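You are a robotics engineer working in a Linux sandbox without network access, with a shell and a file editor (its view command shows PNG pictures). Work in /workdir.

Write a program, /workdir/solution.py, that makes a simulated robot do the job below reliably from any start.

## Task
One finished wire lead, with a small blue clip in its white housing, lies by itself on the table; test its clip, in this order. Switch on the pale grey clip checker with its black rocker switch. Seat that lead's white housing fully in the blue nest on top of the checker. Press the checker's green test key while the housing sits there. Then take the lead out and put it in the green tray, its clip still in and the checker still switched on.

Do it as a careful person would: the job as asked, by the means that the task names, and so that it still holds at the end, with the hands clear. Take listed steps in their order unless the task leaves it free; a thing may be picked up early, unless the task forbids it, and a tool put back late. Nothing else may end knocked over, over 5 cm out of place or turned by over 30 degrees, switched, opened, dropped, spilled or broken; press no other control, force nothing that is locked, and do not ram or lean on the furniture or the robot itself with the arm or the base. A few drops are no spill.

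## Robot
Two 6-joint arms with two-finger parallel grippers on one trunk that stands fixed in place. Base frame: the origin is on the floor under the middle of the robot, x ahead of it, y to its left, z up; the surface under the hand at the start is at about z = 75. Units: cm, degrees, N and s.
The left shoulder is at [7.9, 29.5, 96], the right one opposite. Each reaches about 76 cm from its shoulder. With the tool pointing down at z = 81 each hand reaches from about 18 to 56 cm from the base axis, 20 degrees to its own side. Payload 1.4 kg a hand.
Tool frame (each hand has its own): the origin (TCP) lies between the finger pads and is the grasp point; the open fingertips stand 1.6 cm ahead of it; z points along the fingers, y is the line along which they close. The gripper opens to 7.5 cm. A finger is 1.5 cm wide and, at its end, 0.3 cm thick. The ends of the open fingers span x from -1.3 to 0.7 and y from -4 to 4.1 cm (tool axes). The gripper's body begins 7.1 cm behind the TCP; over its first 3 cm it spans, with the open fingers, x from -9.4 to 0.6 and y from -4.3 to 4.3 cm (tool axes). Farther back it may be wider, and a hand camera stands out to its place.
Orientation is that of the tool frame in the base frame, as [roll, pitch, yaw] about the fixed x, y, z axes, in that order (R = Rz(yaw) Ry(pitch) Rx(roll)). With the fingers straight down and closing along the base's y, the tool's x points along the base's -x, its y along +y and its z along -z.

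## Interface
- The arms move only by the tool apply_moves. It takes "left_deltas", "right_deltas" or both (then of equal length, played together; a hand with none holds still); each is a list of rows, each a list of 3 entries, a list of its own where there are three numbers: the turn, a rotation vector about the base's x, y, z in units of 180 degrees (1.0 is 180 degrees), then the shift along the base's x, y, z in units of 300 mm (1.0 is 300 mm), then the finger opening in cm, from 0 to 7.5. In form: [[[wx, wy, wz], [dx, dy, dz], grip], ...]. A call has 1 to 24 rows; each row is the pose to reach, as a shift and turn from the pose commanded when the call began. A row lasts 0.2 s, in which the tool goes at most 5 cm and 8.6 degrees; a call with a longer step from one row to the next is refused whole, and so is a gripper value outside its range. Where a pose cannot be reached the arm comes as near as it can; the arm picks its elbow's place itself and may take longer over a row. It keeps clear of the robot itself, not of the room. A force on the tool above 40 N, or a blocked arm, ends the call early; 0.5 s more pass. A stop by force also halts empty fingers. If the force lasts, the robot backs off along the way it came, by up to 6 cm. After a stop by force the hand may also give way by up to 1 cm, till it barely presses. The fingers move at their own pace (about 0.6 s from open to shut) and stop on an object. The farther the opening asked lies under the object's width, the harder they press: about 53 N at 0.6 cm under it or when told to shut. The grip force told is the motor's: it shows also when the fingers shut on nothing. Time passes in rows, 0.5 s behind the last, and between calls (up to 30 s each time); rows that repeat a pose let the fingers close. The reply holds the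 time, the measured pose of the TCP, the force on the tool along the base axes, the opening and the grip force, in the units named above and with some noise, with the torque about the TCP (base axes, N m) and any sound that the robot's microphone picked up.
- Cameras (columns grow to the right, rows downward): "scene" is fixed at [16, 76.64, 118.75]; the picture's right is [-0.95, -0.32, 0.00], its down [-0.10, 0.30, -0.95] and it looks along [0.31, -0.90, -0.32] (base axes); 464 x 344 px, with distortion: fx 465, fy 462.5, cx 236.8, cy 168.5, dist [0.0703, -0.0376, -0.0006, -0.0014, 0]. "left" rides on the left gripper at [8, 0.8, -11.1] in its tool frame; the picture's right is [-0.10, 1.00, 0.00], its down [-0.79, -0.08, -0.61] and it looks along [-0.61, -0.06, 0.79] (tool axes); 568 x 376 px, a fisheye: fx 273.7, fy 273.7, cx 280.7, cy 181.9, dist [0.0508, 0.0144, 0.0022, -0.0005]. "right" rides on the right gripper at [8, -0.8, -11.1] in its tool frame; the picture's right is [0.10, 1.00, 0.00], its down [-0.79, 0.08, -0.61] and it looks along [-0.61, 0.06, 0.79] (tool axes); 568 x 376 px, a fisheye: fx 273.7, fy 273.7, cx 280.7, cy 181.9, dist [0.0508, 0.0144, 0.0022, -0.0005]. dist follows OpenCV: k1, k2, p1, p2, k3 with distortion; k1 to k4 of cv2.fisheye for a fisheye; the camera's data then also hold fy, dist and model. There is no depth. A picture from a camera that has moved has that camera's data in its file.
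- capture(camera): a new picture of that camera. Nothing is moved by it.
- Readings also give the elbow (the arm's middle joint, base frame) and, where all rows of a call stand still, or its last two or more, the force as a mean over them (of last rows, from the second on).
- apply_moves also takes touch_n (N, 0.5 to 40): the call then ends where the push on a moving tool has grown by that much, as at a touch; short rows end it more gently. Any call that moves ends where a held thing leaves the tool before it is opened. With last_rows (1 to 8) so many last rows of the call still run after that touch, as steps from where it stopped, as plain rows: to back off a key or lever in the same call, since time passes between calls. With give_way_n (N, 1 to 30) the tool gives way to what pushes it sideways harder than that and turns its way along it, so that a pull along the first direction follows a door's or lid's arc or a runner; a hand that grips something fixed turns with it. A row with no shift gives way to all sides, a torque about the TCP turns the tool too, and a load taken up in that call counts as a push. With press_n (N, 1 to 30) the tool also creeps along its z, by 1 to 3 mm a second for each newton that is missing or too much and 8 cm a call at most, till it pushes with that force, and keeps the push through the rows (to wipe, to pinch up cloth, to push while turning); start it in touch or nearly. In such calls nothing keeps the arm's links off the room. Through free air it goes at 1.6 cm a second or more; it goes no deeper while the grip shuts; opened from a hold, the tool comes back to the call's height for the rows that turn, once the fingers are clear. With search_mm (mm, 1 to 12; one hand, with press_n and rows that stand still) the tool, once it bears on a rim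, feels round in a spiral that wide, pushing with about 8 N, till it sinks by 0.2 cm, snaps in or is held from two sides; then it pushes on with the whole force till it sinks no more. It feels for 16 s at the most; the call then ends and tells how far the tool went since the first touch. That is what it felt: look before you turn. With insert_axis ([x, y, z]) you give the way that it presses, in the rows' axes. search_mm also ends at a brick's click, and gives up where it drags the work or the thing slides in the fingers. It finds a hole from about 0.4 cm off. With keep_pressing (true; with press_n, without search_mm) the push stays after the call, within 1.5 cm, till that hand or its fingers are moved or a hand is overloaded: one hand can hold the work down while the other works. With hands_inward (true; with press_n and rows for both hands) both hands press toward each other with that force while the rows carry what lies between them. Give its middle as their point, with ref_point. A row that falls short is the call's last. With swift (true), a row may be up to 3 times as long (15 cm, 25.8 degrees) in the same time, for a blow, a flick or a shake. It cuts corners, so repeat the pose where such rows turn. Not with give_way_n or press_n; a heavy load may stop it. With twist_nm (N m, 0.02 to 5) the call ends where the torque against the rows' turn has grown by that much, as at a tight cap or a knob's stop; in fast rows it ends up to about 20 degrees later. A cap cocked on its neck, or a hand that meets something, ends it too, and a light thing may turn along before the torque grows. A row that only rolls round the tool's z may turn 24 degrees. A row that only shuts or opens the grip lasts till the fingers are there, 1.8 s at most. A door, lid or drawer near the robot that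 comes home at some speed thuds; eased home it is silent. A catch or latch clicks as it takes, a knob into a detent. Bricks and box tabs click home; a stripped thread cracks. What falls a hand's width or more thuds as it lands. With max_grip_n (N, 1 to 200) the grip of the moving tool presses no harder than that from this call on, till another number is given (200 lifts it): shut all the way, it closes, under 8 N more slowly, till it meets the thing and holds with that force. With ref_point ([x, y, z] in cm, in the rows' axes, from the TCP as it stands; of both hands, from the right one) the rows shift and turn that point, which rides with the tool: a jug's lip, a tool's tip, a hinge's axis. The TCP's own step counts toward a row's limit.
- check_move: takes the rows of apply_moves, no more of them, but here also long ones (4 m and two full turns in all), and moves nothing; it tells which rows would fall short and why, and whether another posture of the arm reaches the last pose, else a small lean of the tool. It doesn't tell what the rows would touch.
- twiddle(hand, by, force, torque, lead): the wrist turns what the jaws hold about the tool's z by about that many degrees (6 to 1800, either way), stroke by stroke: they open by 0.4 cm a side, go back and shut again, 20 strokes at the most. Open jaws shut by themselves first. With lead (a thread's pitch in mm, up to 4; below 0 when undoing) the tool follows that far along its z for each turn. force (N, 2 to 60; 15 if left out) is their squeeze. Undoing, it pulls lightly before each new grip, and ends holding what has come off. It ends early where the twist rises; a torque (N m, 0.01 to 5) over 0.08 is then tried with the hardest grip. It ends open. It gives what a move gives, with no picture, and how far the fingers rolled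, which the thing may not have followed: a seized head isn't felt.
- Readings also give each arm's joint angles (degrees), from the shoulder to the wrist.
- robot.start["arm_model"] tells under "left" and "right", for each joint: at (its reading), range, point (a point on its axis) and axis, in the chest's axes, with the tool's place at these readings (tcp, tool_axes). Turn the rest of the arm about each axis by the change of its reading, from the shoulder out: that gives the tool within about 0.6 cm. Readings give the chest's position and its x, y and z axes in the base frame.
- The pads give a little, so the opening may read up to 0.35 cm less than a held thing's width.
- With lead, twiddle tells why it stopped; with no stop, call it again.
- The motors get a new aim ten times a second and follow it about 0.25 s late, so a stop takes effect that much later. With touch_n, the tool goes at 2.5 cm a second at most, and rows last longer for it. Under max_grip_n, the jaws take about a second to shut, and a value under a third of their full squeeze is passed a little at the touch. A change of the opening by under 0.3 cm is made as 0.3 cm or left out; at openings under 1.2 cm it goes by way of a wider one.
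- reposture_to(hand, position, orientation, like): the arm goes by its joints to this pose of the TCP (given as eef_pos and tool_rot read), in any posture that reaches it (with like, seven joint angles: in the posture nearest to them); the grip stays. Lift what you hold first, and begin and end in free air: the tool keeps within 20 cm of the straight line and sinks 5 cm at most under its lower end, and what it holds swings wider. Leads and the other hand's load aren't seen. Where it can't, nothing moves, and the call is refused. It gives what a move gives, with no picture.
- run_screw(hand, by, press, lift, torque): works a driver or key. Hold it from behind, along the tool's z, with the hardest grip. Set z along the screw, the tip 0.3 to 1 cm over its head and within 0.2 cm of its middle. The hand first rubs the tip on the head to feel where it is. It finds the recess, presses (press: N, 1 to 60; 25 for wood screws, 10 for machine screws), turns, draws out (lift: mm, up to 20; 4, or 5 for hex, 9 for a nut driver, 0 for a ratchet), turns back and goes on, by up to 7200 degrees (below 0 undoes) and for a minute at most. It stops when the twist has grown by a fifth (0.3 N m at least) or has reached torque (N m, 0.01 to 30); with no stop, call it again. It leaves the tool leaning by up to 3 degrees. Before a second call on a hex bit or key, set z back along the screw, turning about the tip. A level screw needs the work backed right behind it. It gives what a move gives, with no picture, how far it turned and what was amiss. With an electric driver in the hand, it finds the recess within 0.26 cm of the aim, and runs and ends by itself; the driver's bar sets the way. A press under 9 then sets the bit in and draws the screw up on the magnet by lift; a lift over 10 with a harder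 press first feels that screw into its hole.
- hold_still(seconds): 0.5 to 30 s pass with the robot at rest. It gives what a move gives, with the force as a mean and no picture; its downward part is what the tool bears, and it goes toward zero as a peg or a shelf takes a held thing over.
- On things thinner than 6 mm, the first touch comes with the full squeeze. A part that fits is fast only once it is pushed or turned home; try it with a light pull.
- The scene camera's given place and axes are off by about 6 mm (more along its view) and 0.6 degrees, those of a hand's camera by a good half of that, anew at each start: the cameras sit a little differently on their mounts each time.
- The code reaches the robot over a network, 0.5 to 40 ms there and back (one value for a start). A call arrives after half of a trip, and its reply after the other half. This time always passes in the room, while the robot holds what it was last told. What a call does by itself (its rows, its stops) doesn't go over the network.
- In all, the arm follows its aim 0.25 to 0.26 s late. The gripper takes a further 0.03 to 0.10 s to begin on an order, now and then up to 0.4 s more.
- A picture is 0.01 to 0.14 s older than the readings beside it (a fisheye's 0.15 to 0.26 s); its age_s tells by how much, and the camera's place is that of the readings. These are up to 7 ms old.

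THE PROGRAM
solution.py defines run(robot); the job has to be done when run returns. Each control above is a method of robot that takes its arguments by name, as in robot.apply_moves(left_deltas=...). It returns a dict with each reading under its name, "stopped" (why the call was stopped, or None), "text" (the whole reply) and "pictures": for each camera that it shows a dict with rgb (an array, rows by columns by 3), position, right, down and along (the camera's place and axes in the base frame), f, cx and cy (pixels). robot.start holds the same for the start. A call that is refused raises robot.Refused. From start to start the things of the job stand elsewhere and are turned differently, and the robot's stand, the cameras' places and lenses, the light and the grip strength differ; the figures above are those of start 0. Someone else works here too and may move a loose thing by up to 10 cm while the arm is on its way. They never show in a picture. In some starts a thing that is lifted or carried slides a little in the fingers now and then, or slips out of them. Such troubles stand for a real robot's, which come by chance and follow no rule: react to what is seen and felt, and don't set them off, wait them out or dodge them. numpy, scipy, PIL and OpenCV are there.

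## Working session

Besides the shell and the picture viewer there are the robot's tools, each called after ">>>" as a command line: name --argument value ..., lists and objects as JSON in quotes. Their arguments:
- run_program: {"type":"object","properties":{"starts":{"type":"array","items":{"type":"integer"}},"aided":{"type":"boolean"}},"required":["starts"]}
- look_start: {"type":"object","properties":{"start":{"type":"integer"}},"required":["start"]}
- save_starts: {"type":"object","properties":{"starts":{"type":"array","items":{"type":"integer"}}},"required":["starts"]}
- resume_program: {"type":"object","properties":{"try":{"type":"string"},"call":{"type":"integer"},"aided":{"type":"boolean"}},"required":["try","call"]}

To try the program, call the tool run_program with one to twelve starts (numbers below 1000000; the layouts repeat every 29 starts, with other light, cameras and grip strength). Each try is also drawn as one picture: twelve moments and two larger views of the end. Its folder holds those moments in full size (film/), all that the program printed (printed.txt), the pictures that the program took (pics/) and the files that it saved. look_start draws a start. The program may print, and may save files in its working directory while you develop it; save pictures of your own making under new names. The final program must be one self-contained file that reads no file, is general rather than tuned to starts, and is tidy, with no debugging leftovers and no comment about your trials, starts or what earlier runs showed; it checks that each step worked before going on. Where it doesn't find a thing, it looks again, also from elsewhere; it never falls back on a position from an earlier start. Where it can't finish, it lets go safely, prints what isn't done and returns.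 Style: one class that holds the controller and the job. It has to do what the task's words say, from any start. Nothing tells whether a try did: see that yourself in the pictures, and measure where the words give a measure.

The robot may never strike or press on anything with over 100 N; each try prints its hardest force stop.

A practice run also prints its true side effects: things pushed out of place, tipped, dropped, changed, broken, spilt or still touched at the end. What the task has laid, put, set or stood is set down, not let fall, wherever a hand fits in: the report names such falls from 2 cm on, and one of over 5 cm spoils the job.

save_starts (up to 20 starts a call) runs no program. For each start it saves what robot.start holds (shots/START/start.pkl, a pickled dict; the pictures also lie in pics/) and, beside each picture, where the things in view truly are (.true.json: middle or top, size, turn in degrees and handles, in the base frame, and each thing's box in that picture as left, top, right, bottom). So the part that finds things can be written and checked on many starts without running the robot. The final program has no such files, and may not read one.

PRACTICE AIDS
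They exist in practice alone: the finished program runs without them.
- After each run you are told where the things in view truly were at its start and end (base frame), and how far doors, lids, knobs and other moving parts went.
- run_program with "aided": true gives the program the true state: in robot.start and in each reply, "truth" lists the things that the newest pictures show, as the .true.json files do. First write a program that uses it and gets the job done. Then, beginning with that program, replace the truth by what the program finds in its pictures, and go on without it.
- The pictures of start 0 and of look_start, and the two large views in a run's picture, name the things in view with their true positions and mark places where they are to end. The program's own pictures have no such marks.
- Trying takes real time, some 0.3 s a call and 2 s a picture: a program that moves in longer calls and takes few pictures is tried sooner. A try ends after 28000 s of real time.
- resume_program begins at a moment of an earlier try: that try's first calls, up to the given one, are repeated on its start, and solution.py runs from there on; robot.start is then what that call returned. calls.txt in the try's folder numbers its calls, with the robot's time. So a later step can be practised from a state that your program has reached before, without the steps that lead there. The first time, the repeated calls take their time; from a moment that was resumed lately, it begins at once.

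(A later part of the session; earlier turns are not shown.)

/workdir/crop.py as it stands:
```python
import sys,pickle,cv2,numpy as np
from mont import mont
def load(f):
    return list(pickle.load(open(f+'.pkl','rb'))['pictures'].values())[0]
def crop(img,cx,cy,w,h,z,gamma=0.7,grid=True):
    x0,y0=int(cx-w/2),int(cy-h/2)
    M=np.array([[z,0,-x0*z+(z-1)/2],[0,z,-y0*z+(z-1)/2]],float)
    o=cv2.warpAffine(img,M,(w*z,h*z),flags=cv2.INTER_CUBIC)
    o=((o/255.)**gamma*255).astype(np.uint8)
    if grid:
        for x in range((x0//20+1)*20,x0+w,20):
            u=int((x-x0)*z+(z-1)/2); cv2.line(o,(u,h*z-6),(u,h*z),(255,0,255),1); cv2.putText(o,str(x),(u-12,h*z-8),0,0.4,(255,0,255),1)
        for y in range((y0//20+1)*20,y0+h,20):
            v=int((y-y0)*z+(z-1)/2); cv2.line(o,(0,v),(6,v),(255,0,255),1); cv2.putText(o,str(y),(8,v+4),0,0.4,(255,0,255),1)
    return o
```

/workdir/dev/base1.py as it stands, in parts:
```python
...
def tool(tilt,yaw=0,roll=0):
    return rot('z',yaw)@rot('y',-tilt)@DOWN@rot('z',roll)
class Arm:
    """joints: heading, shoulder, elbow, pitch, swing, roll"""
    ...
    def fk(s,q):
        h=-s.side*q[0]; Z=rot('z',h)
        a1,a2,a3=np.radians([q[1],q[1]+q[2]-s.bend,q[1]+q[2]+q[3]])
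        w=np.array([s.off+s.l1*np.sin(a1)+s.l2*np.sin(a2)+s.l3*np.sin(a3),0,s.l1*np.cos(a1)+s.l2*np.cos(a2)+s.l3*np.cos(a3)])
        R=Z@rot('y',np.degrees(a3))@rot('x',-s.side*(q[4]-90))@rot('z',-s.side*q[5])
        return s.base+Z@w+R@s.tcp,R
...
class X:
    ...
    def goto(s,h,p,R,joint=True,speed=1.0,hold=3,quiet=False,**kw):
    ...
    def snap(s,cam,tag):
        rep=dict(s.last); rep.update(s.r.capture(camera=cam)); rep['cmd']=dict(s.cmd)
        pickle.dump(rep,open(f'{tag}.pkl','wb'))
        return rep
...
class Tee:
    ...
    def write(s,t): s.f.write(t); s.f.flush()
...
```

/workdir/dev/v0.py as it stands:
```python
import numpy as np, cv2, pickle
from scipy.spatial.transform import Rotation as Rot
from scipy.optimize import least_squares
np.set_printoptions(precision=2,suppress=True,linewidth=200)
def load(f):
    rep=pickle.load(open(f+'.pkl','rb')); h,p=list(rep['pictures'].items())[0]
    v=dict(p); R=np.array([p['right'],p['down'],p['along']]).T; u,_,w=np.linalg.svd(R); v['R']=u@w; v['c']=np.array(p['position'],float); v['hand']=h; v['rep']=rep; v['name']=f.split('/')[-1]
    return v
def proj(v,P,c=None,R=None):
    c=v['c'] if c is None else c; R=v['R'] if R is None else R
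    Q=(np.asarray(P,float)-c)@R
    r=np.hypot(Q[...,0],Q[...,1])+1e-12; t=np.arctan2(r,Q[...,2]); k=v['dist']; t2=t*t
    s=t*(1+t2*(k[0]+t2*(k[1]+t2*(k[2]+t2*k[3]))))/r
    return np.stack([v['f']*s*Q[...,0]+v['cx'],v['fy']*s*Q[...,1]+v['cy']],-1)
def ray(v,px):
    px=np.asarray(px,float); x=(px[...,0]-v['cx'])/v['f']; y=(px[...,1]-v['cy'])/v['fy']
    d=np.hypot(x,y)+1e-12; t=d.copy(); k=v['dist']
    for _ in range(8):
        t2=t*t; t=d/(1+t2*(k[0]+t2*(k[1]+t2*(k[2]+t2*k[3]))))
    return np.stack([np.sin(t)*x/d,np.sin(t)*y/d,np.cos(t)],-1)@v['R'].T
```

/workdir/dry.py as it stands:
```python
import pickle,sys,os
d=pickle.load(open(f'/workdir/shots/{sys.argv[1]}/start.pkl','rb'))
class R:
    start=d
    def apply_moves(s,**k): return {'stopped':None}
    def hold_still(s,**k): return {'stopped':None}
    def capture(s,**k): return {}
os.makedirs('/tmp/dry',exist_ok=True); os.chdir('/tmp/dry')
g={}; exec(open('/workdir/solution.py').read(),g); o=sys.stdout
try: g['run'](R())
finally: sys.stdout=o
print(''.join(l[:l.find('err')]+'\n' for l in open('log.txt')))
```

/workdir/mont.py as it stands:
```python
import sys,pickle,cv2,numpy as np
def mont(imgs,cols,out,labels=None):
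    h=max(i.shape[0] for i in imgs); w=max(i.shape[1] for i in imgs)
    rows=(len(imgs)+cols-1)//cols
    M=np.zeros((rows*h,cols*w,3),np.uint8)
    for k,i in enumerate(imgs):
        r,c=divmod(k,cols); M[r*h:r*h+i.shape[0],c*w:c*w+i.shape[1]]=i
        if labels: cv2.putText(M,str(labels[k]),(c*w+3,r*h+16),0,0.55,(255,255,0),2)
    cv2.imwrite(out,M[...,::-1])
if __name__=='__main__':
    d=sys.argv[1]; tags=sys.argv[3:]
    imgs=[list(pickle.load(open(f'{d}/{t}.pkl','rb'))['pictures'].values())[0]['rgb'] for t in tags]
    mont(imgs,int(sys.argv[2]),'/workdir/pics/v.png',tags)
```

View /workdir/pics/v.png

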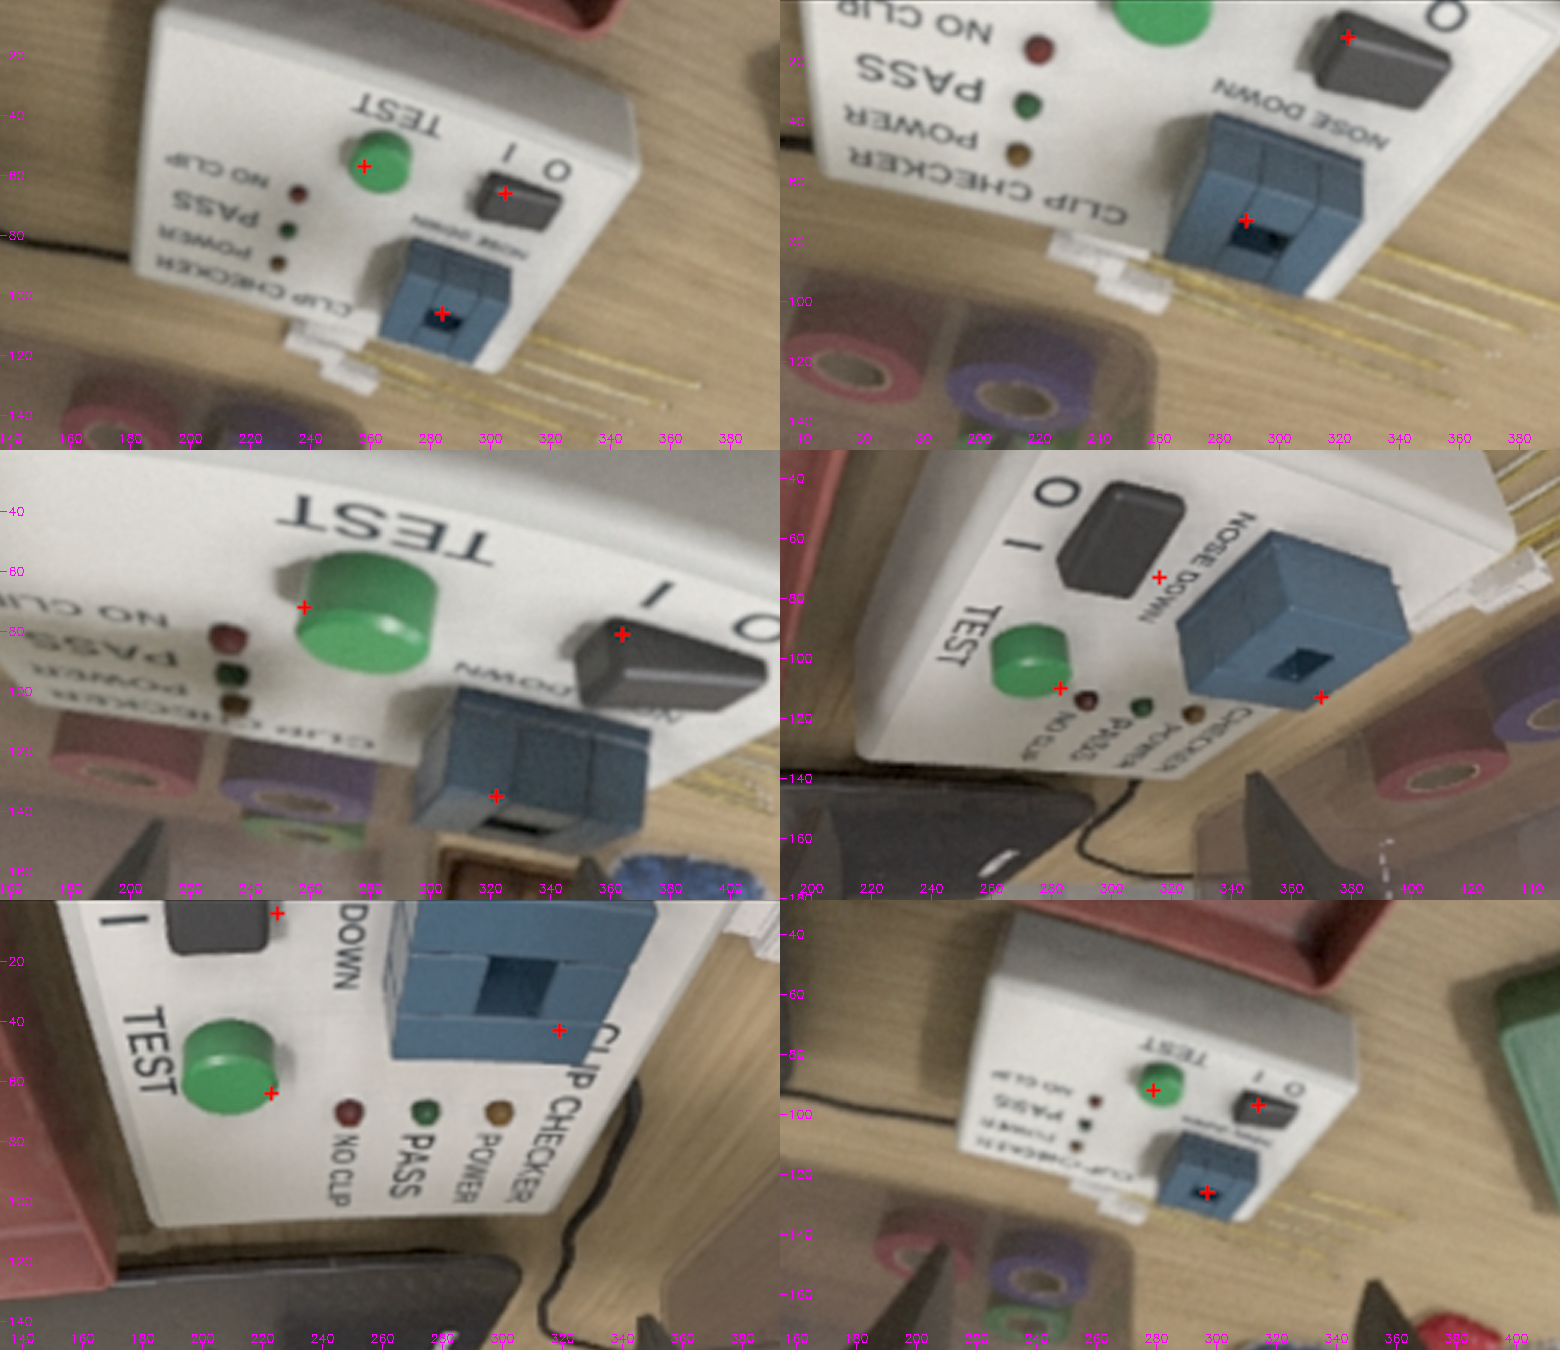

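```bash
cd /workdir; cat > dev/ba.py <<'E'
import sys; sys.path[:0]=['/workdir','/workdir/dev']
from v0 import *
from crop import crop; from mont import mont
def unit(a): return a/np.linalg.norm(a,axis=-1,keepdims=True)
def box(eye,c,half,bev,R=np.eye(3),n=8,floor=False):
    half=np.array(half,float); e=(eye-c)@R; P=[];Nn=[];V=[]
    t=np.linspace(-.8,.8,n)
    for a in range(3):
        b,d=(a+1)%3,(a+2)%3
        for sb in(-1,1):
            for sd in(-1,1):
                low=floor and ((b==2 and sb<0) or (d==2 and sd<0)); r=0 if low else bev
                p=np.zeros((n,3)); p[:,a]=t*(half[a]-bev); p[:,b]=sb*(half[b]-r); p[:,d]=sd*(half[d]-r)
                vis=(sb*e[b]>half[b])!=(sd*e[d]>half[d])
                nn=unit(np.cross(np.eye(3)[a],p-e)); nn*=np.sign(nn[:,b]*sb+nn[:,d]*sd)[:,None]
                P.append(p+r*nn);Nn.append(nn);V+=[vis]*n
    return np.vstack(P)@R.T+c,np.vstack(Nn)@R.T,np.array(V)
def ball(eye,c,r,n=10):
    w=unit(c-eye); a=unit(np.cross(w,[0,0,1])); b=np.cross(w,a); t=np.linspace(0,2*np.pi,n,endpoint=False)[:,None]
    nn=np.cos(t)*a+np.sin(t)*b
    return c+r*nn,nn,(c+r*nn)[:,2]>-1.7
def cyl(eye,c,r,z0,z1,bev,n=10):
    w=np.r_[c,0]-eye; h=np.arctan2(w[1],w[0]); P=[];Nn=[]
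    for off,z,b in((0,z1,bev),(np.pi,z0,0)):
        t=h+off+np.linspace(-1.35,1.35,n); rad=np.c_[np.cos(t),np.sin(t),0*t]
        p=np.r_[c,z-b]+(r-b)*rad; nn=unit(np.cross(np.cross([0,0,1],rad),p-eye)); nn*=np.sign((nn*(rad+[0,0,1 if b else -1])).sum(1))[:,None]
        P.append(p+b*nn);Nn.append(nn)
    return np.vstack(P),np.vstack(Nn),np.ones(2*n,bool)
def rect(eye,hx,hy,n=5):
    t=np.linspace(-.6,.6,n);P=[];Nn=[]
    for a,s in((0,1),(0,-1),(1,1),(1,-1)):
        p=np.zeros((n,3)); h=(hx,hy); p[:,a]=s*h[a]; p[:,1-a]=t*h[1-a]
        nn=unit(np.cross(np.eye(3)[1-a],p-eye)); nn*=np.sign(nn[:,a]*s)[:,None]; P.append(p);Nn.append(nn)
    return np.vstack(P),np.vstack(Nn),np.ones(4*n,bool)
def hits(eye,P,c,half):
    d=P-eye
    with np.errstate(divide='ignore'): t1=(c-half-eye)/d; t2=(c+half-eye)/d
    a=np.minimum(t1,t2).max(1); b=np.maximum(t1,t2).min(1)
    return (a<b)&(a<0.995)
M=dict(nx=1.4,ny=1.55,top=-1.7,hx=.46,hy=.61,kr=.7,kz=-.9,kx=-3.9,ky=-3.2,sx=-3.9,sy=.6,shx=.65,shy=1.0,sz=.6,bx=-1.2,by=-3.2,bhx=5,bhy=6.5,bb=.4,lx0=-1.7,lx1=-.2,lx2=1.3,ly=-3.5,lr=.26,lz=-1.65,sb=.12,kb=.12)
def model(eye,m,sw=-12):
    Rs=Rot.from_euler('x',sw,degrees=True).as_matrix()
    parts=[box(eye,np.array([0,0,m['top']/2]),[m['nx'],m['ny'],-m['top']/2],.04,floor=True),rect(eye,m['hx'],m['hy']),
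      cyl(eye,[m['kx'],m['ky']],m['kr'],m['top'],m['kz'],m['kb']),
      box(eye,np.array([m['sx'],m['sy'],m['top']]),[m['shx'],m['shy'],m['sz']],m['sb'],Rs,n=5),
      box(eye,np.array([m['bx'],m['by'],(m['top']-5.7)/2]),[m['bhx'],m['bhy'],(5.7+m['top'])/2],m['bb'],n=16)]+[ball(eye,np.array([m[f'lx{i}'],m['ly'],m['lz']]),m['lr']) for i in range(3)]
    return [np.concatenate([p[i] for p in parts]) for i in range(3)]+[np.concatenate([[k]*len(p[0]) for k,p in enumerate(parts)])]
def visible(eye,m,P,V,K):
    V=V&~((K==3)&(P[:,2]<m['top']))&~((K==4)&(P[:,2]<-5.2))
    for k,(c,h) in {0:([0,0,-.85],[1.5,1.65,.95]),2:([-3.9,-3.2,-1.3],[.75,.75,.5]),3:([-3.9,.6,-1.3],[.75,1.1,.5])}.items():
        V&=~(hits(eye,P,np.array(c),np.array(h))&(K!=k)&(K!=1))
    return V
def sample(img,q): return cv2.remap(img,q[...,0].astype(np.float32),q[...,1].astype(np.float32),cv2.INTER_CUBIC,borderMode=cv2.BORDER_REPLICATE)
def measure(v,P,Nn,pol,reach):
    u=proj(v,P); n=unit(proj(v,P+.02*Nn)-u); s=np.arange(-reach-.5,reach+.51,.25); tn=n[:,::-1]*[1,-1]
    g=v['rgb'].astype(np.float32).mean(2)
    pr=sum(sample(g,u[:,None]+s[None,:,None]*n[:,None]+k*tn[:,None]) for k in(-1,0,1))/3
    d=(pr[:,4:]-pr[:,:-4])*pol[:,None]; s=s[2:-2]
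    i=np.clip(d.argmax(1),2,len(s)-3); r=np.arange(len(i)); a,b,c=d[r,i-2],d[r,i],d[r,i+2]
    off=s[i]+.5*np.clip(.5*(a-c)/np.minimum(a-2*b+c,-1e-6),-1,1)
    ok=(b>4)&(b>=a)&(b>=c)&(u[:,0]>3)&(u[:,0]<564)&(u[:,1]>3)&(u[:,1]<372)
    return u+off[:,None]*n,n,ok,b
def moved(v,x):
    return v['c']+x[:3],Rot.from_rotvec(np.radians(x[3:])).as_matrix()@v['R']
def coarse(v,m):
    im=np.log(cv2.GaussianBlur(v['rgb'].astype(np.float32),(0,0),1.2)+10)
    F={0:im[...,2]-im[...,0],2:im[...,1]-im[...,0],3:-im.mean(2)*.5,4:.5*im[...,2]}
    best=(-9,)
    for dz in(-.8,-.4,0,.4,.8):
      for ro in(-6,-4,-2,0,2,4,6):
        w=unit(np.array([-2,-2,-1])-v['c']); x=np.r_[w*dz,w*ro]; c,R=moved(v,x)
        P,Nn,V,K=model(c,m); V=visible(c,m,P,V,K); u=proj(v,P,c,R); n=unit(proj(v,P+.02*Nn,c,R)-u)
        sh=np.stack(np.meshgrid(np.arange(-26,27,2),np.arange(-26,27,2)),-1).reshape(-1,2); sc=0
        for k,f in F.items():
            j=V&(K==k)
            if j.any(): q=u[j][None]+sh[:,None]; sc=sc+np.clip(sample(f,q-1.5*n[j])-sample(f,q+1.5*n[j]),-.2,.25).sum(1)
        if sc.max()>best[0]: best=(sc.max(),x,sh[sc.argmax()],u[V],P[V])
    _,x,sh,u,P=best
    r=least_squares(lambda y:np.r_[(proj(v,P,*moved(v,y))-u-sh).ravel()/10,(y-x)/[1,1,1,3,3,3]],x)
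    v['c'],v['R']=moved(v,r.x)
def bundle(views,m,free,reaches):
    for reach in reaches:
        obs=[]
        for v in views:
            P,Nn,V,K=model(v['c'],m,v.get('sw',-12)); V=visible(v['c'],m,P,V,K)
            q,n,ok,b=measure(v,P,Nn,np.where(K==4,-1,1),reach); ok&=V; obs.append((q,n,ok)); v['obs']=(q,ok,K)
        def rv(v,o,mm,x):
            c,R=moved(v,x); P=model(c,mm,v.get('sw',-12))[0][o[2]]
            return ((proj(v,P,c,R)-o[0][o[2]])*o[1][o[2]]).sum(1)
        X=np.zeros((len(views),6))
        for it in range(4):
            nf=len(free); H=np.eye(nf+X.size)*.5; g=np.zeros(nf+X.size); allr=[]
            for i,(v,o) in enumerate(zip(views,obs)):
                r=rv(v,o,m,X[i]); J=[(rv(v,o,{**m,k:m[k]+1e-3},X[i])-r)/1e-3 for k in free]+[(rv(v,o,m,X[i]+1e-3*e)-r)/1e-3 for e in np.eye(6)]
                J=np.array(J).T; w=1/(1+(r/(.25*reach))**2)**1.5; idx=np.r_[np.arange(nf),nf+6*i+np.arange(6)].astype(int)
                H[np.ix_(idx,idx)]+=J.T@(J*w[:,None]); g[idx]+=J.T@(w*r); allr.append(r)
            d=-np.linalg.solve(H,g); X+=d[nf:].reshape(-1,6)
            for k,dd in zip(free,d): m[k]+=dd
        for v,x,r in zip(views,X,allr): v['c'],v['R']=moved(v,x); v['res']=np.median(np.abs(r)); v['n']=len(r)
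def draw(v,m,z=3):
    P,Nn,V,K=model(v['c'],m,v.get('sw',-12)); V=visible(v['c'],m,P,V,K); u=proj(v,P[V]); c=proj(v,[-2,-2,-1]); c[1]=max(c[1],75)
    o=crop(v['rgb'],c[0],c[1],260,150,z,grid=False); x0=np.array([int(c[0]-130),int(c[1]-75)])
    for p in u: cv2.circle(o,tuple((((p-x0)*z+(z-1)/2)*8).round().astype(int)),8,(255,0,0),-1,cv2.LINE_AA,3)
    return o
def prep(f,N):
    v=load('/workdir/runs/'+f); v['c']=v['c']-N; v['c0'],v['R0']=v['c'].copy(),v['R'].copy(); return v
if __name__=='__main__':
    N=np.array([57.7,-0.3,80.7])
    views=[prep(f,N) for f in ['005_start17/b2','005_start17/b3','006_start17/c6','006_start17/c11','006_start17/c10','005_start17/b0','005_start17/b4','006_start17/c4','006_start17/c5','006_start17/c9']]
    for v in views: coarse(v,M)
    bundle(views,M,['nx','ny','kr','kz','shx','shy','sz','lx0','lx1','lx2','ly'],[5,4,4,3])
    bundle(views,M,[k for k in M if k not in('kx','ky','sb','kb')],[3,3,2,2,1.5])
    print({k:round(float(x),3) for k,x in M.items()})
    for v in views: print(v['name'],v['n'],round(v['res'],2),v['c']-v['c0'],Rot.from_matrix(v['R']@v['R0'].T).as_rotvec(degrees=True))
    mont([draw(v,M) for v in views[:6]],2,'/workdir/pics/v.png')
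E
time python3 dev/ba.py
```

```text
{'nx': 1.473, 'ny': 1.577, 'top': -1.631, 'hx': 0.434, 'hy': 0.586, 'kr': 0.792, 'kz': -0.812, 'kx': -3.9, 'ky': -3.2, 'sx': -3.905, 'sy': 0.601, 'shx': 0.662, 'shy': 1.069, 'sz': 0.529, 'bx': -1.208, 'by': -3.138, 'bhx': 5.009, 'bhy': 6.54, 'bb': 0.593, 'lx0': -2.881, 'lx1': 0.425, 'lx2': 2.094, 'ly': -3.5, 'lr': 0.114, 'lz': -1.524, 'sb': 0.12, 'kb': 0.12}
b2 159 0.18 [-0.15 -0.59 -0.21] [-2.61 -1.03  4.24]
b3 122 0.14 [-0.04 -0.68 -0.12] [-2.98 -0.41  4.16]
c6 150 0.14 [-0.06 -0.91 -0.17] [-4.1   0.13  3.15]
c11 153 0.1 [ 0.59 -0.02  0.17] [ 1.02 -2.51 -1.48]
c10 122 0.17 [ 0.67 -0.47  0.13] [ 0.58 -2.48 -1.83]
b0 164 0.2 [ 0.28 -1.2   0.97] [-3.06  0.65  4.77]
b4 135 0.15 [-0.14 -0.91 -0.11] [-4.22  0.09  2.68]
c4 107 0.14 [ 0.52 -0.39 -0.15] [-2.69 -1.59  4.02]
c5 119 0.11 [ 0.26 -0.85 -0.19] [-3.39 -0.88  3.5 ]
c9 119 0.15 [ 0.54 -0.05  0.12] [ 1.35 -2.25 -1.9 ]
real	0m18.317s
user	0m18.245s
sys	0m0.140s
```

View /workdir/pics/v.png

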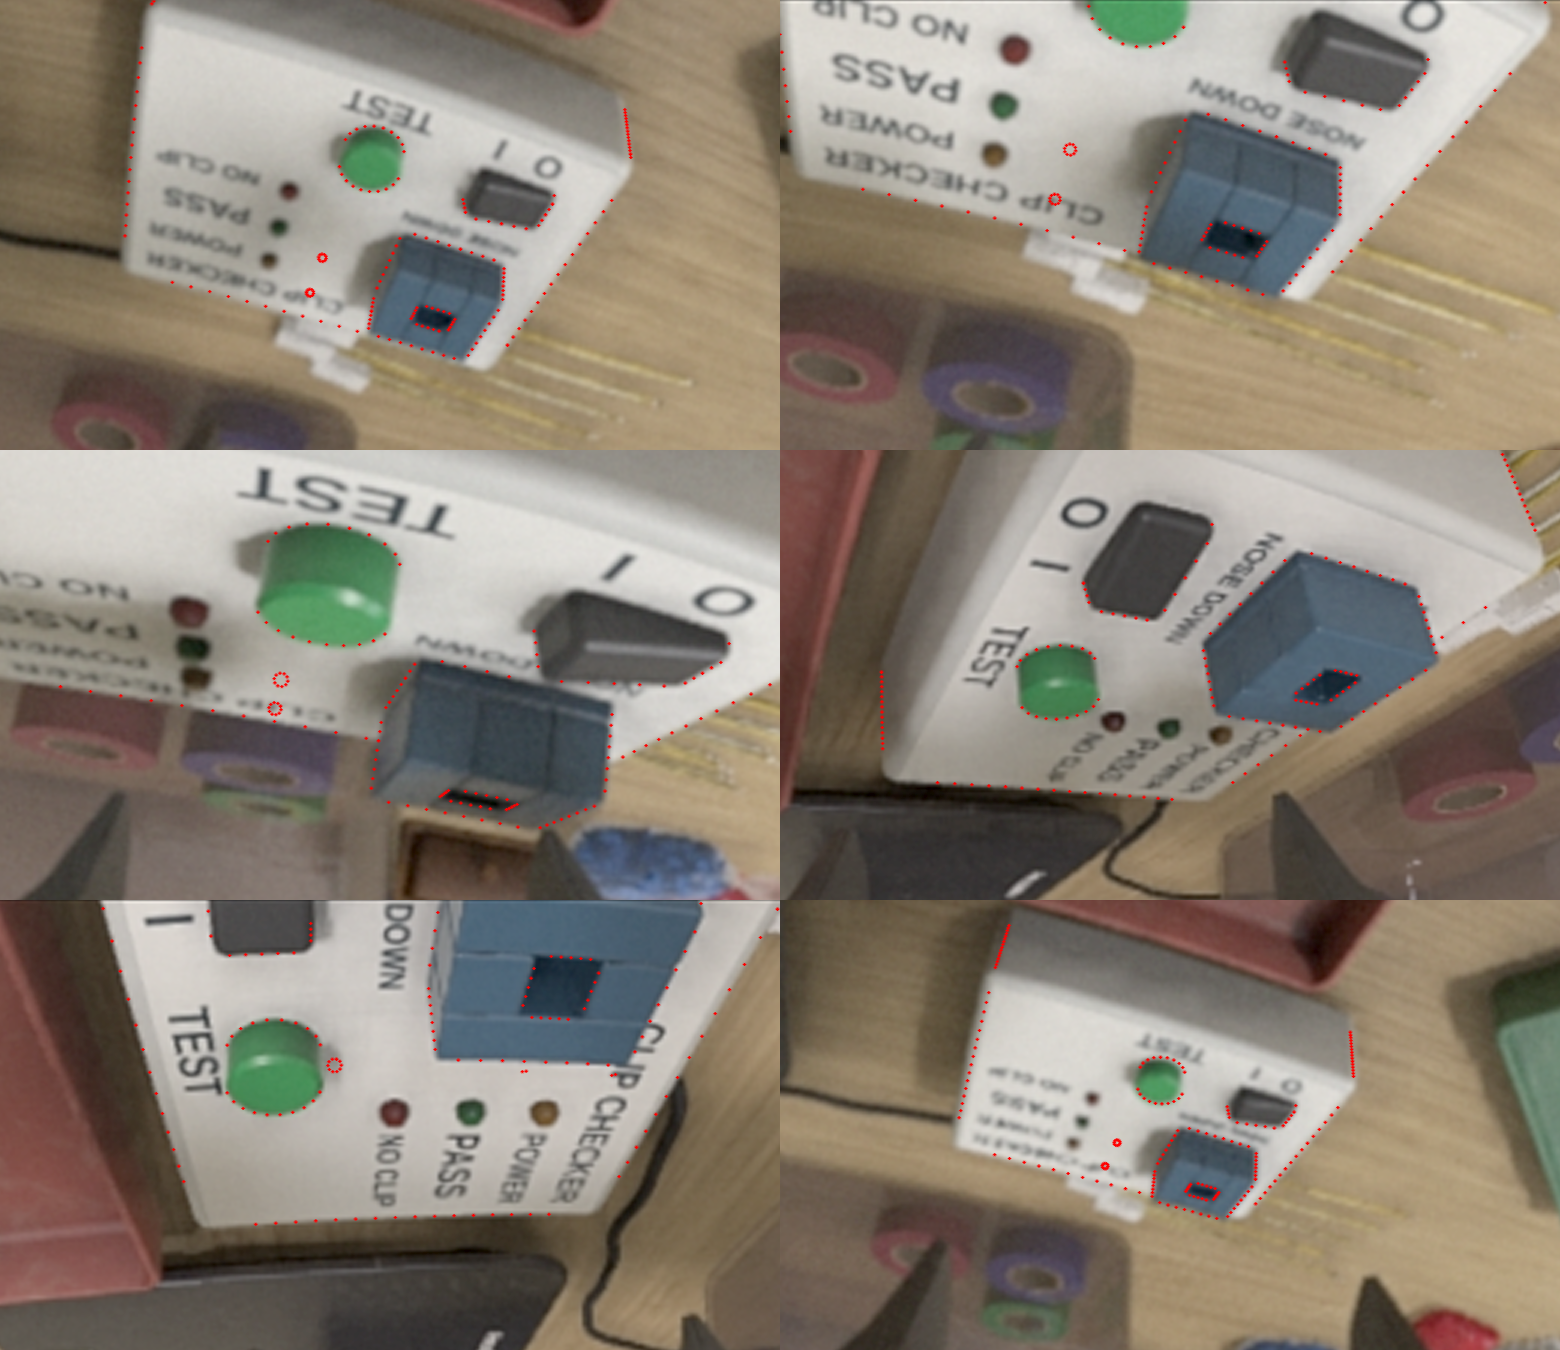

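```bash
cd /workdir; python3 - <<'E'
s=open('dev/ba.py').read()
s=s.replace("lx0=-1.7,lx1=-.2,lx2=1.3,ly=-3.5,lr=.26","lx0=-1.8,lx1=-.2,lx2=1.4,ly=-5.0,lr=.3").replace("nx=1.4,ny=1.55","nx=1.48,ny=1.6").replace("kr=.7,kz=-.9","kr=.8,kz=-.85").replace("shy=1.0,sz=.6","shy=1.08,sz=.55")
s=s.replace("g=v['rgb'].astype(np.float32).mean(2)","g=(255*(v['rgb'].astype(np.float32)/255)**GAM).mean(2)").replace("def unit","GAM=2.2\ndef unit").replace("ok=(b>4)","ok=(b>1.5)")
s=s.replace("    for v in views: coarse(v,M)\n","""    for v in views: coarse(v,M)
    bundle(views,M,[],[5,4,3])
    v=views[4]; c=proj(v,[-2,-2,-1]); x0=np.array([int(c[0]-130),0])
    for i,p in enumerate([(394,212),(470,211),(544,212)]):
        d=ray(v,x0+(np.array(p)-1)/3); P=v['c']+d*(-1.6-v['c'][2])/d[2]; print(P); M[f'lx{i}']=P[0]; M['ly']=P[1]
""").replace("    mont([draw","    pickle.dump(M,open('/workdir/dev/M.pkl','wb'))\n    mont([draw")
open('dev/ba.py','w').write(s)
E
python3 dev/ba.py
python3 - <<'E'
exec(open('/workdir/dev/base1.py').read())
# calibration poses that see the checker from many postures
d=pickle.load(open('/workdir/shots/17/start.pkl','rb')); rng=np.random.default_rng(0)
N=np.array([57.7,-0.3,80.7]); T=N+[-1.5,-2.5,-1.5]; out={}
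for h in ('right','left'):
    A=Arm(h,d['arm_model'][h],np.array(d['chest position'])); L=[]
    pic=d['pictures'][h]; p0=np.array(d[h+'_eef_pos']); R0=Rot.from_euler('xyz',d[h+'_tool_rot'],degrees=True).as_matrix()
    Rc=R0.T@np.array([pic['right'],pic['down'],pic['along']]).T
    while len(L)<22:
        q=rng.uniform([10,20,35,-50,50,-112],[55,75,110,70,135,112]); p,R=A.fk(q)
        c=p+R@[8,0,-11.1]; l=(T-c)@(R@Rc); dist=np.linalg.norm(l); u=np.degrees(np.arctan2(l[:2],l[2]))
        low=min((p+R@np.array(k))[2] for k in [[0,4,1.6],[0,-4,1.6],[-9.4,5,-7],[-9.4,-5,-7],[9,0,-10]])
        if dist<21 and dist>11 and abs(u[0])<32 and -22<u[1]<-14 and low>85 and p[0]<64 and c[0]<T[0]+3: L.append(q)
    L.sort(key=lambda q:q[5]); out[h]=np.round(L,0).tolist()
print(out); pickle.dump(out,open('/workdir/dev/calq.pkl','wb'))
E
```

```text
[-1.75 -5.04 -1.6 ]
[-0.28 -5.05 -1.6 ]
[ 1.2  -5.07 -1.6 ]
{'nx': 1.484, 'ny': 1.595, 'top': -1.659, 'hx': 0.466, 'hy': 0.619, 'kr': 0.807, 'kz': -0.827, 'kx': -3.9, 'ky': -3.2, 'sx': -3.906, 'sy': 0.608, 'shx': 0.677, 'shy': 1.085, 'sz': 0.56, 'bx': -1.245, 'by': -3.072, 'bhx': 4.947, 'bhy': 6.416, 'bb': 0.453, 'lx0': -1.743, 'lx1': -0.271, 'lx2': 1.199, 'ly': -5.005, 'lr': 0.302, 'lz': -1.608, 'sb': 0.12, 'kb': 0.12}
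b2 176 0.17 [-0.16 -0.59 -0.12] [-2.67 -0.89  4.25]
b3 134 0.1 [-0.09 -0.65 -0.1 ] [-3.05 -0.45  3.97]
c6 159 0.22 [-0.05 -0.92 -0.21] [-3.79  0.06  3.11]
c11 166 0.14 [ 0.61 -0.09  0.11] [ 1.1  -2.68 -1.49]
c10 138 0.14 [ 0.67 -0.47  0.2 ] [ 0.87 -2.41 -1.79]
b0 188 0.17 [ 0.11 -1.09  0.29] [-2.64 -0.34  4.34]
b4 142 0.16 [-0.16 -0.93 -0.17] [-3.99 -0.12  2.65]
c4 105 0.17 [ 0.54 -0.42 -0.11] [-2.67 -1.38  4.08]
c5 132 0.11 [ 0.22 -0.83 -0.17] [-3.42 -0.84  3.3 ]
c9 131 0.14 [ 0.47 -0.1   0.18] [ 1.75 -2.33 -1.64]
{'right': [[30.0, 34.0, 93.0, 17.0, 74.0, -108.0], [38.0, 53.0, 57.0, 55.0, 97.0, -107.0], [34.0, 41.0, 79.0, 25.0, 91.0, -86.0], [27.0, 41.0, 77.0, 21.0, 73.0, -78.0], [42.0, 41.0, 104.0, -33.0, 121.0, -72.0], [33.0, 39.0, 90.0, -3.0, 91.0, -66.0], [26.0, 34.0, 101.0, -10.0, 78.0, -63.0], [29.0, 36.0, 92.0, -0.0, 90.0, -57.0], [42.0, 57.0, 57.0, 27.0, 126.0, -56.0], [37.0, 43.0, 78.0, 20.0, 108.0, -56.0], [42.0, 51.0, 77.0, 1.0, 134.0, -51.0], [31.0, 36.0, 94.0, -6.0, 98.0, -48.0], [20.0, 37.0, 91.0, 2.0, 76.0, -32.0], [34.0, 64.0, 35.0, 50.0, 123.0, -22.0], [27.0, 49.0, 61.0, 34.0, 99.0, -20.0], [22.0, 32.0, 101.0, -3.0, 96.0, -6.0], [34.0, 52.0, 59.0, 38.0, 125.0, -4.0], [19.0, 56.0, 49.0, 49.0, 91.0, 2.0], [21.0, 57.0, 45.0, 51.0, 69.0, 21.0], [15.0, 42.0, 93.0, -8.0, 54.0, 63.0], [19.0, 36.0, 102.0, -13.0, 73.0, 72.0], [25.0, 61.0, 37.0, 59.0, 104.0, 109.0]], 'left': [[33.0, 38.0, 85.0, 15.0, 70.0, -102.0], [27.0, 38.0, 93.0, -1.0, 61.0, -85.0], [43.0, 58.0, 53.0, 26.0, 109.0, -74.0], [50.0, 58.0, 62.0, 16.0, 131.0, -70.0], [38.0, 53.0, 57.0, 32.0, 93.0, -64.0], [22.0, 44.0, 83.0, 2.0, 56.0, -59.0], [44.0, 63.0, 43.0, 35.0, 114.0, -59.0], [24.0, 38.0, 99.0, -20.0, 65.0, -54.0], [33.0, 36.0, 105.0, -25.0, 85.0, -53.0], [35.0, 39.0, 92.0, -5.0, 96.0, -52.0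], [35.0, 52.0, 57.0, 33.0, 93.0, -44.0], [40.0, 44.0, 84.0, -3.0, 111.0, -37.0], [41.0, 44.0, 97.0, -30.0, 124.0, -33.0], [36.0, 37.0, 102.0, -21.0, 104.0, -30.0], [42.0, 43.0, 80.0, 11.0, 118.0, -27.0], [39.0, 35.0, 108.0, -31.0, 117.0, -26.0], [44.0, 62.0, 46.0, 34.0, 133.0, -22.0], [36.0, 60.0, 42.0, 47.0, 88.0, -4.0], [35.0, 46.0, 72.0, 26.0, 110.0, 7.0], [34.0, 43.0, 77.0, 25.0, 115.0, 20.0], [39.0, 35.0, 98.0, 1.0, 120.0, 30.0], [40.0, 50.0, 62.0, 46.0, 134.0, 37.0]]}
```

```bash
cd /workdir; cat dev/base1.py > solution.py; cat >> solution.py <<'E'
def run(robot):
    sys.stdout=Tee()
    x=X(robot); Q=pickle.load(open('/workdir/dev/calq.pkl','rb'))
    x.goto('left',[28,28,98],tool(0,0))
    for h in ('right','left'):
        sg=1 if h=='left' else -1
        x.goto(h,[42,8*sg,95],tool(25,0))
        for i,q in enumerate(Q[h]):
            x.goto(h,*x.arm[h].fk(q),hold=2); x.snap(h,f'{h[0]}{i:02d}')
        x.goto(h,[42,8*sg,95],tool(25,0))
        x.goto(h,[28,28*sg,98],tool(0,0))
E
python3 dry.py 17 | wc -l
```

```text
52
```

>>> run_program --starts '[17,46]'

```text
start 17: the program ran to its end; ended at 131 s after 97 calls; force stops 0; side effects: none; picture: runs/007_start17/film.png
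truly, at the start (base frame, cm): checker power switch middle [53.8, 0.3, 79.1], turned to -12.0 degrees (shut -12.0, open 12.0); finished wire lead middle [34.2, -8.0, 75.4], turned -90.0 degrees; checker nest top [57.7, -0.3, 79.4], turned -90.0 degrees; checker test key middle [53.8, -3.5, 79.4], slid to -0.0 (shut 0.0, open 0.3); pass tray middle [49.7, 15.4, 76.3], turned -127.0 degrees; rework tray middle [45.3, -7.7, 76.3], turned -90.0 degrees; parts scale tare button middle [43.9, -31.4, 76.9], slid to -0.0 (shut 0.0, open 0.2); parts scale middle [52.5, -25.9, 75.9], turned -90.0 degrees; clip checker middle [56.5, -3.5, 77.8], turned -90.0 degrees; flexible wire lead middle [62.8, -1.2, 75.4], turned -178.0 degrees; flexible wire lead middle [64.1, -1.8, 75.4], turned 179.0 degrees; flexible wire lead middle [52.5, 31.0, 78.3], turned 122.0 degrees; flexible wire lead middle [65.4, -2.4, 75.4], turned 177.0 degrees; flexible wire lead middle [66.7, -3.0, 75.4], turned 175.0 degrees; flexible wire lead middle [55.1, 31.0, 77.5], turned 135.0 degrees; flexible wire lead middle [68.1, -1.2, 75.4], turned 173.0 degrees
truly, at the end (base frame, cm): checker power switch middle [53.8, 0.3, 79.1], turned to -12.0 degrees (shut -12.0, open 12.0); finished wire lead middle [34.2, -8.0, 75.4], turned -90.0 degrees; checker nest top [57.7, -0.3, 79.4], turned -90.0 degrees; checker test key middle [53.8, -3.5, 79.4], slid to -0.0 (shut 0.0, open 0.3); pass tray middle [49.7, 15.4, 76.3], turned -127.0 degrees; parts scale tare button middle [43.9, -31.4, 76.9], slid to -0.0 (shut 0.0, open 0.2); flexible wire lead middle [52.5, 31.0, 78.3], turned 122.0 degrees; banded lead hank middle [56.1, 34.2, 76.9], turned -90.0 degrees; parts scale middle [52.5, -25.9, 75.9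], turned -90.0 degrees; flexible wire lead middle [55.1, 31.0, 77.5], turned 135.0 degrees; rework tray middle [45.3, -7.7, 76.3], turned -90.0 degrees; retainer clip middle [53.8, 47.4, 76.0], turned 62.0 degrees; retainer clip middle [52.4, 48.2, 75.2], turned 170.0 degrees; retainer clip middle [53.3, 48.7, 76.2], turned -78.0 degrees; retainer clip middle [54.3, 47.8, 76.4], turned -26.0 degrees; retainer clip middle [53.9, 47.2, 75.4], turned -26.0 degrees
truly, parts that move: checker power switch turns from -12 (shut) to 12 (open) degrees: -12 at the start, -12 to -12 on the way, -12 at the end; checker test key slides from 0 (shut) to 3 (open) mm: -0 at the start, -0 to -0 on the way, -0 at the end; parts scale tare button slides from 0 (shut) to 2 (open) mm: -0 at the start, -0 to -0 on the way, -0 at the end

start 46: the program ran to its end; ended at 129 s after 97 calls; force stops 0; side effects: none; picture: runs/007_start46/film.png
truly, at the start (base frame, cm): checker power switch middle [53.8, 0.3, 79.1], turned to -12.0 degrees (shut -12.0, open 12.0); finished wire lead middle [34.2, -8.0, 75.4], turned -90.0 degrees; checker nest top [57.7, -0.3, 79.4], turned -90.0 degrees; checker test key middle [53.8, -3.5, 79.4], slid to -0.0 (shut 0.0, open 0.3); pass tray middle [49.7, 15.4, 76.3], turned -127.0 degrees; rework tray middle [45.3, -7.7, 76.3], turned -90.0 degrees; parts scale tare button middle [43.9, -31.4, 76.9], slid to -0.0 (shut 0.0, open 0.2); clip checker middle [56.5, -3.5, 77.8], turned -90.0 degrees; parts scale middle [52.5, -25.9, 75.9], turned -90.0 degrees; flexible wire lead middle [52.5, 31.0, 78.3], turned 122.0 degrees; flexible wire lead middle [55.1, 31.0, 77.5], turned 135.0 degrees; banded lead hank middle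 [56.1, 34.2, 76.9], turned -90.0 degrees; flexible wire lead middle [62.8, -1.2, 75.4], turned -178.0 degrees; flexible wire lead middle [64.1, -1.8, 75.4], turned 179.0 degrees; flexible wire lead middle [65.4, -2.4, 75.4], turned 177.0 degrees; flexible wire lead middle [66.7, -3.0, 75.4], turned 175.0 degrees
truly, at the end (base frame, cm): checker power switch middle [53.8, 0.3, 79.1], turned to -12.0 degrees (shut -12.0, open 12.0); finished wire lead middle [34.2, -8.0, 75.4], turned -90.0 degrees; checker nest top [57.7, -0.3, 79.4], turned -90.0 degrees; checker test key middle [53.8, -3.5, 79.4], slid to -0.0 (shut 0.0, open 0.3); pass tray middle [49.7, 15.4, 76.3], turned -127.0 degrees; parts scale tare button middle [43.9, -31.4, 76.9], slid to -0.0 (shut 0.0, open 0.2); flexible wire lead middle [52.5, 31.0, 78.3], turned 122.0 degrees; banded lead hank middle [56.1, 34.2, 76.9], turned -90.0 degrees; parts scale middle [52.5, -25.9, 75.9], turned -90.0 degrees; flexible wire lead middle [55.1, 31.0, 77.5], turned 135.0 degrees; rework tray middle [45.3, -7.7, 76.3], turned -90.0 degrees; retainer clip middle [53.8, 47.4, 76.0], turned 62.0 degrees; retainer clip middle [52.4, 48.2, 75.2], turned 170.0 degrees; retainer clip middle [53.3, 48.7, 76.2], turned -78.0 degrees; retainer clip middle [54.3, 47.8, 76.4], turned -26.0 degrees; retainer clip middle [53.9, 47.2, 75.4], turned -26.0 degrees
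truly, parts that move: checker power switch turns from -12 (shut) to 12 (open) degrees: -12 at the start, -12 to -12 on the way, -12 at the end; checker test key slides from 0 (shut) to 3 (open) mm: -0 at the start, -0 to -0 on the way, -0 at the end; parts scale tare button slides from 0 (shut) to 2 (open) mm: -0 at the start, -0 to -0 on the way, -0 at the end
```

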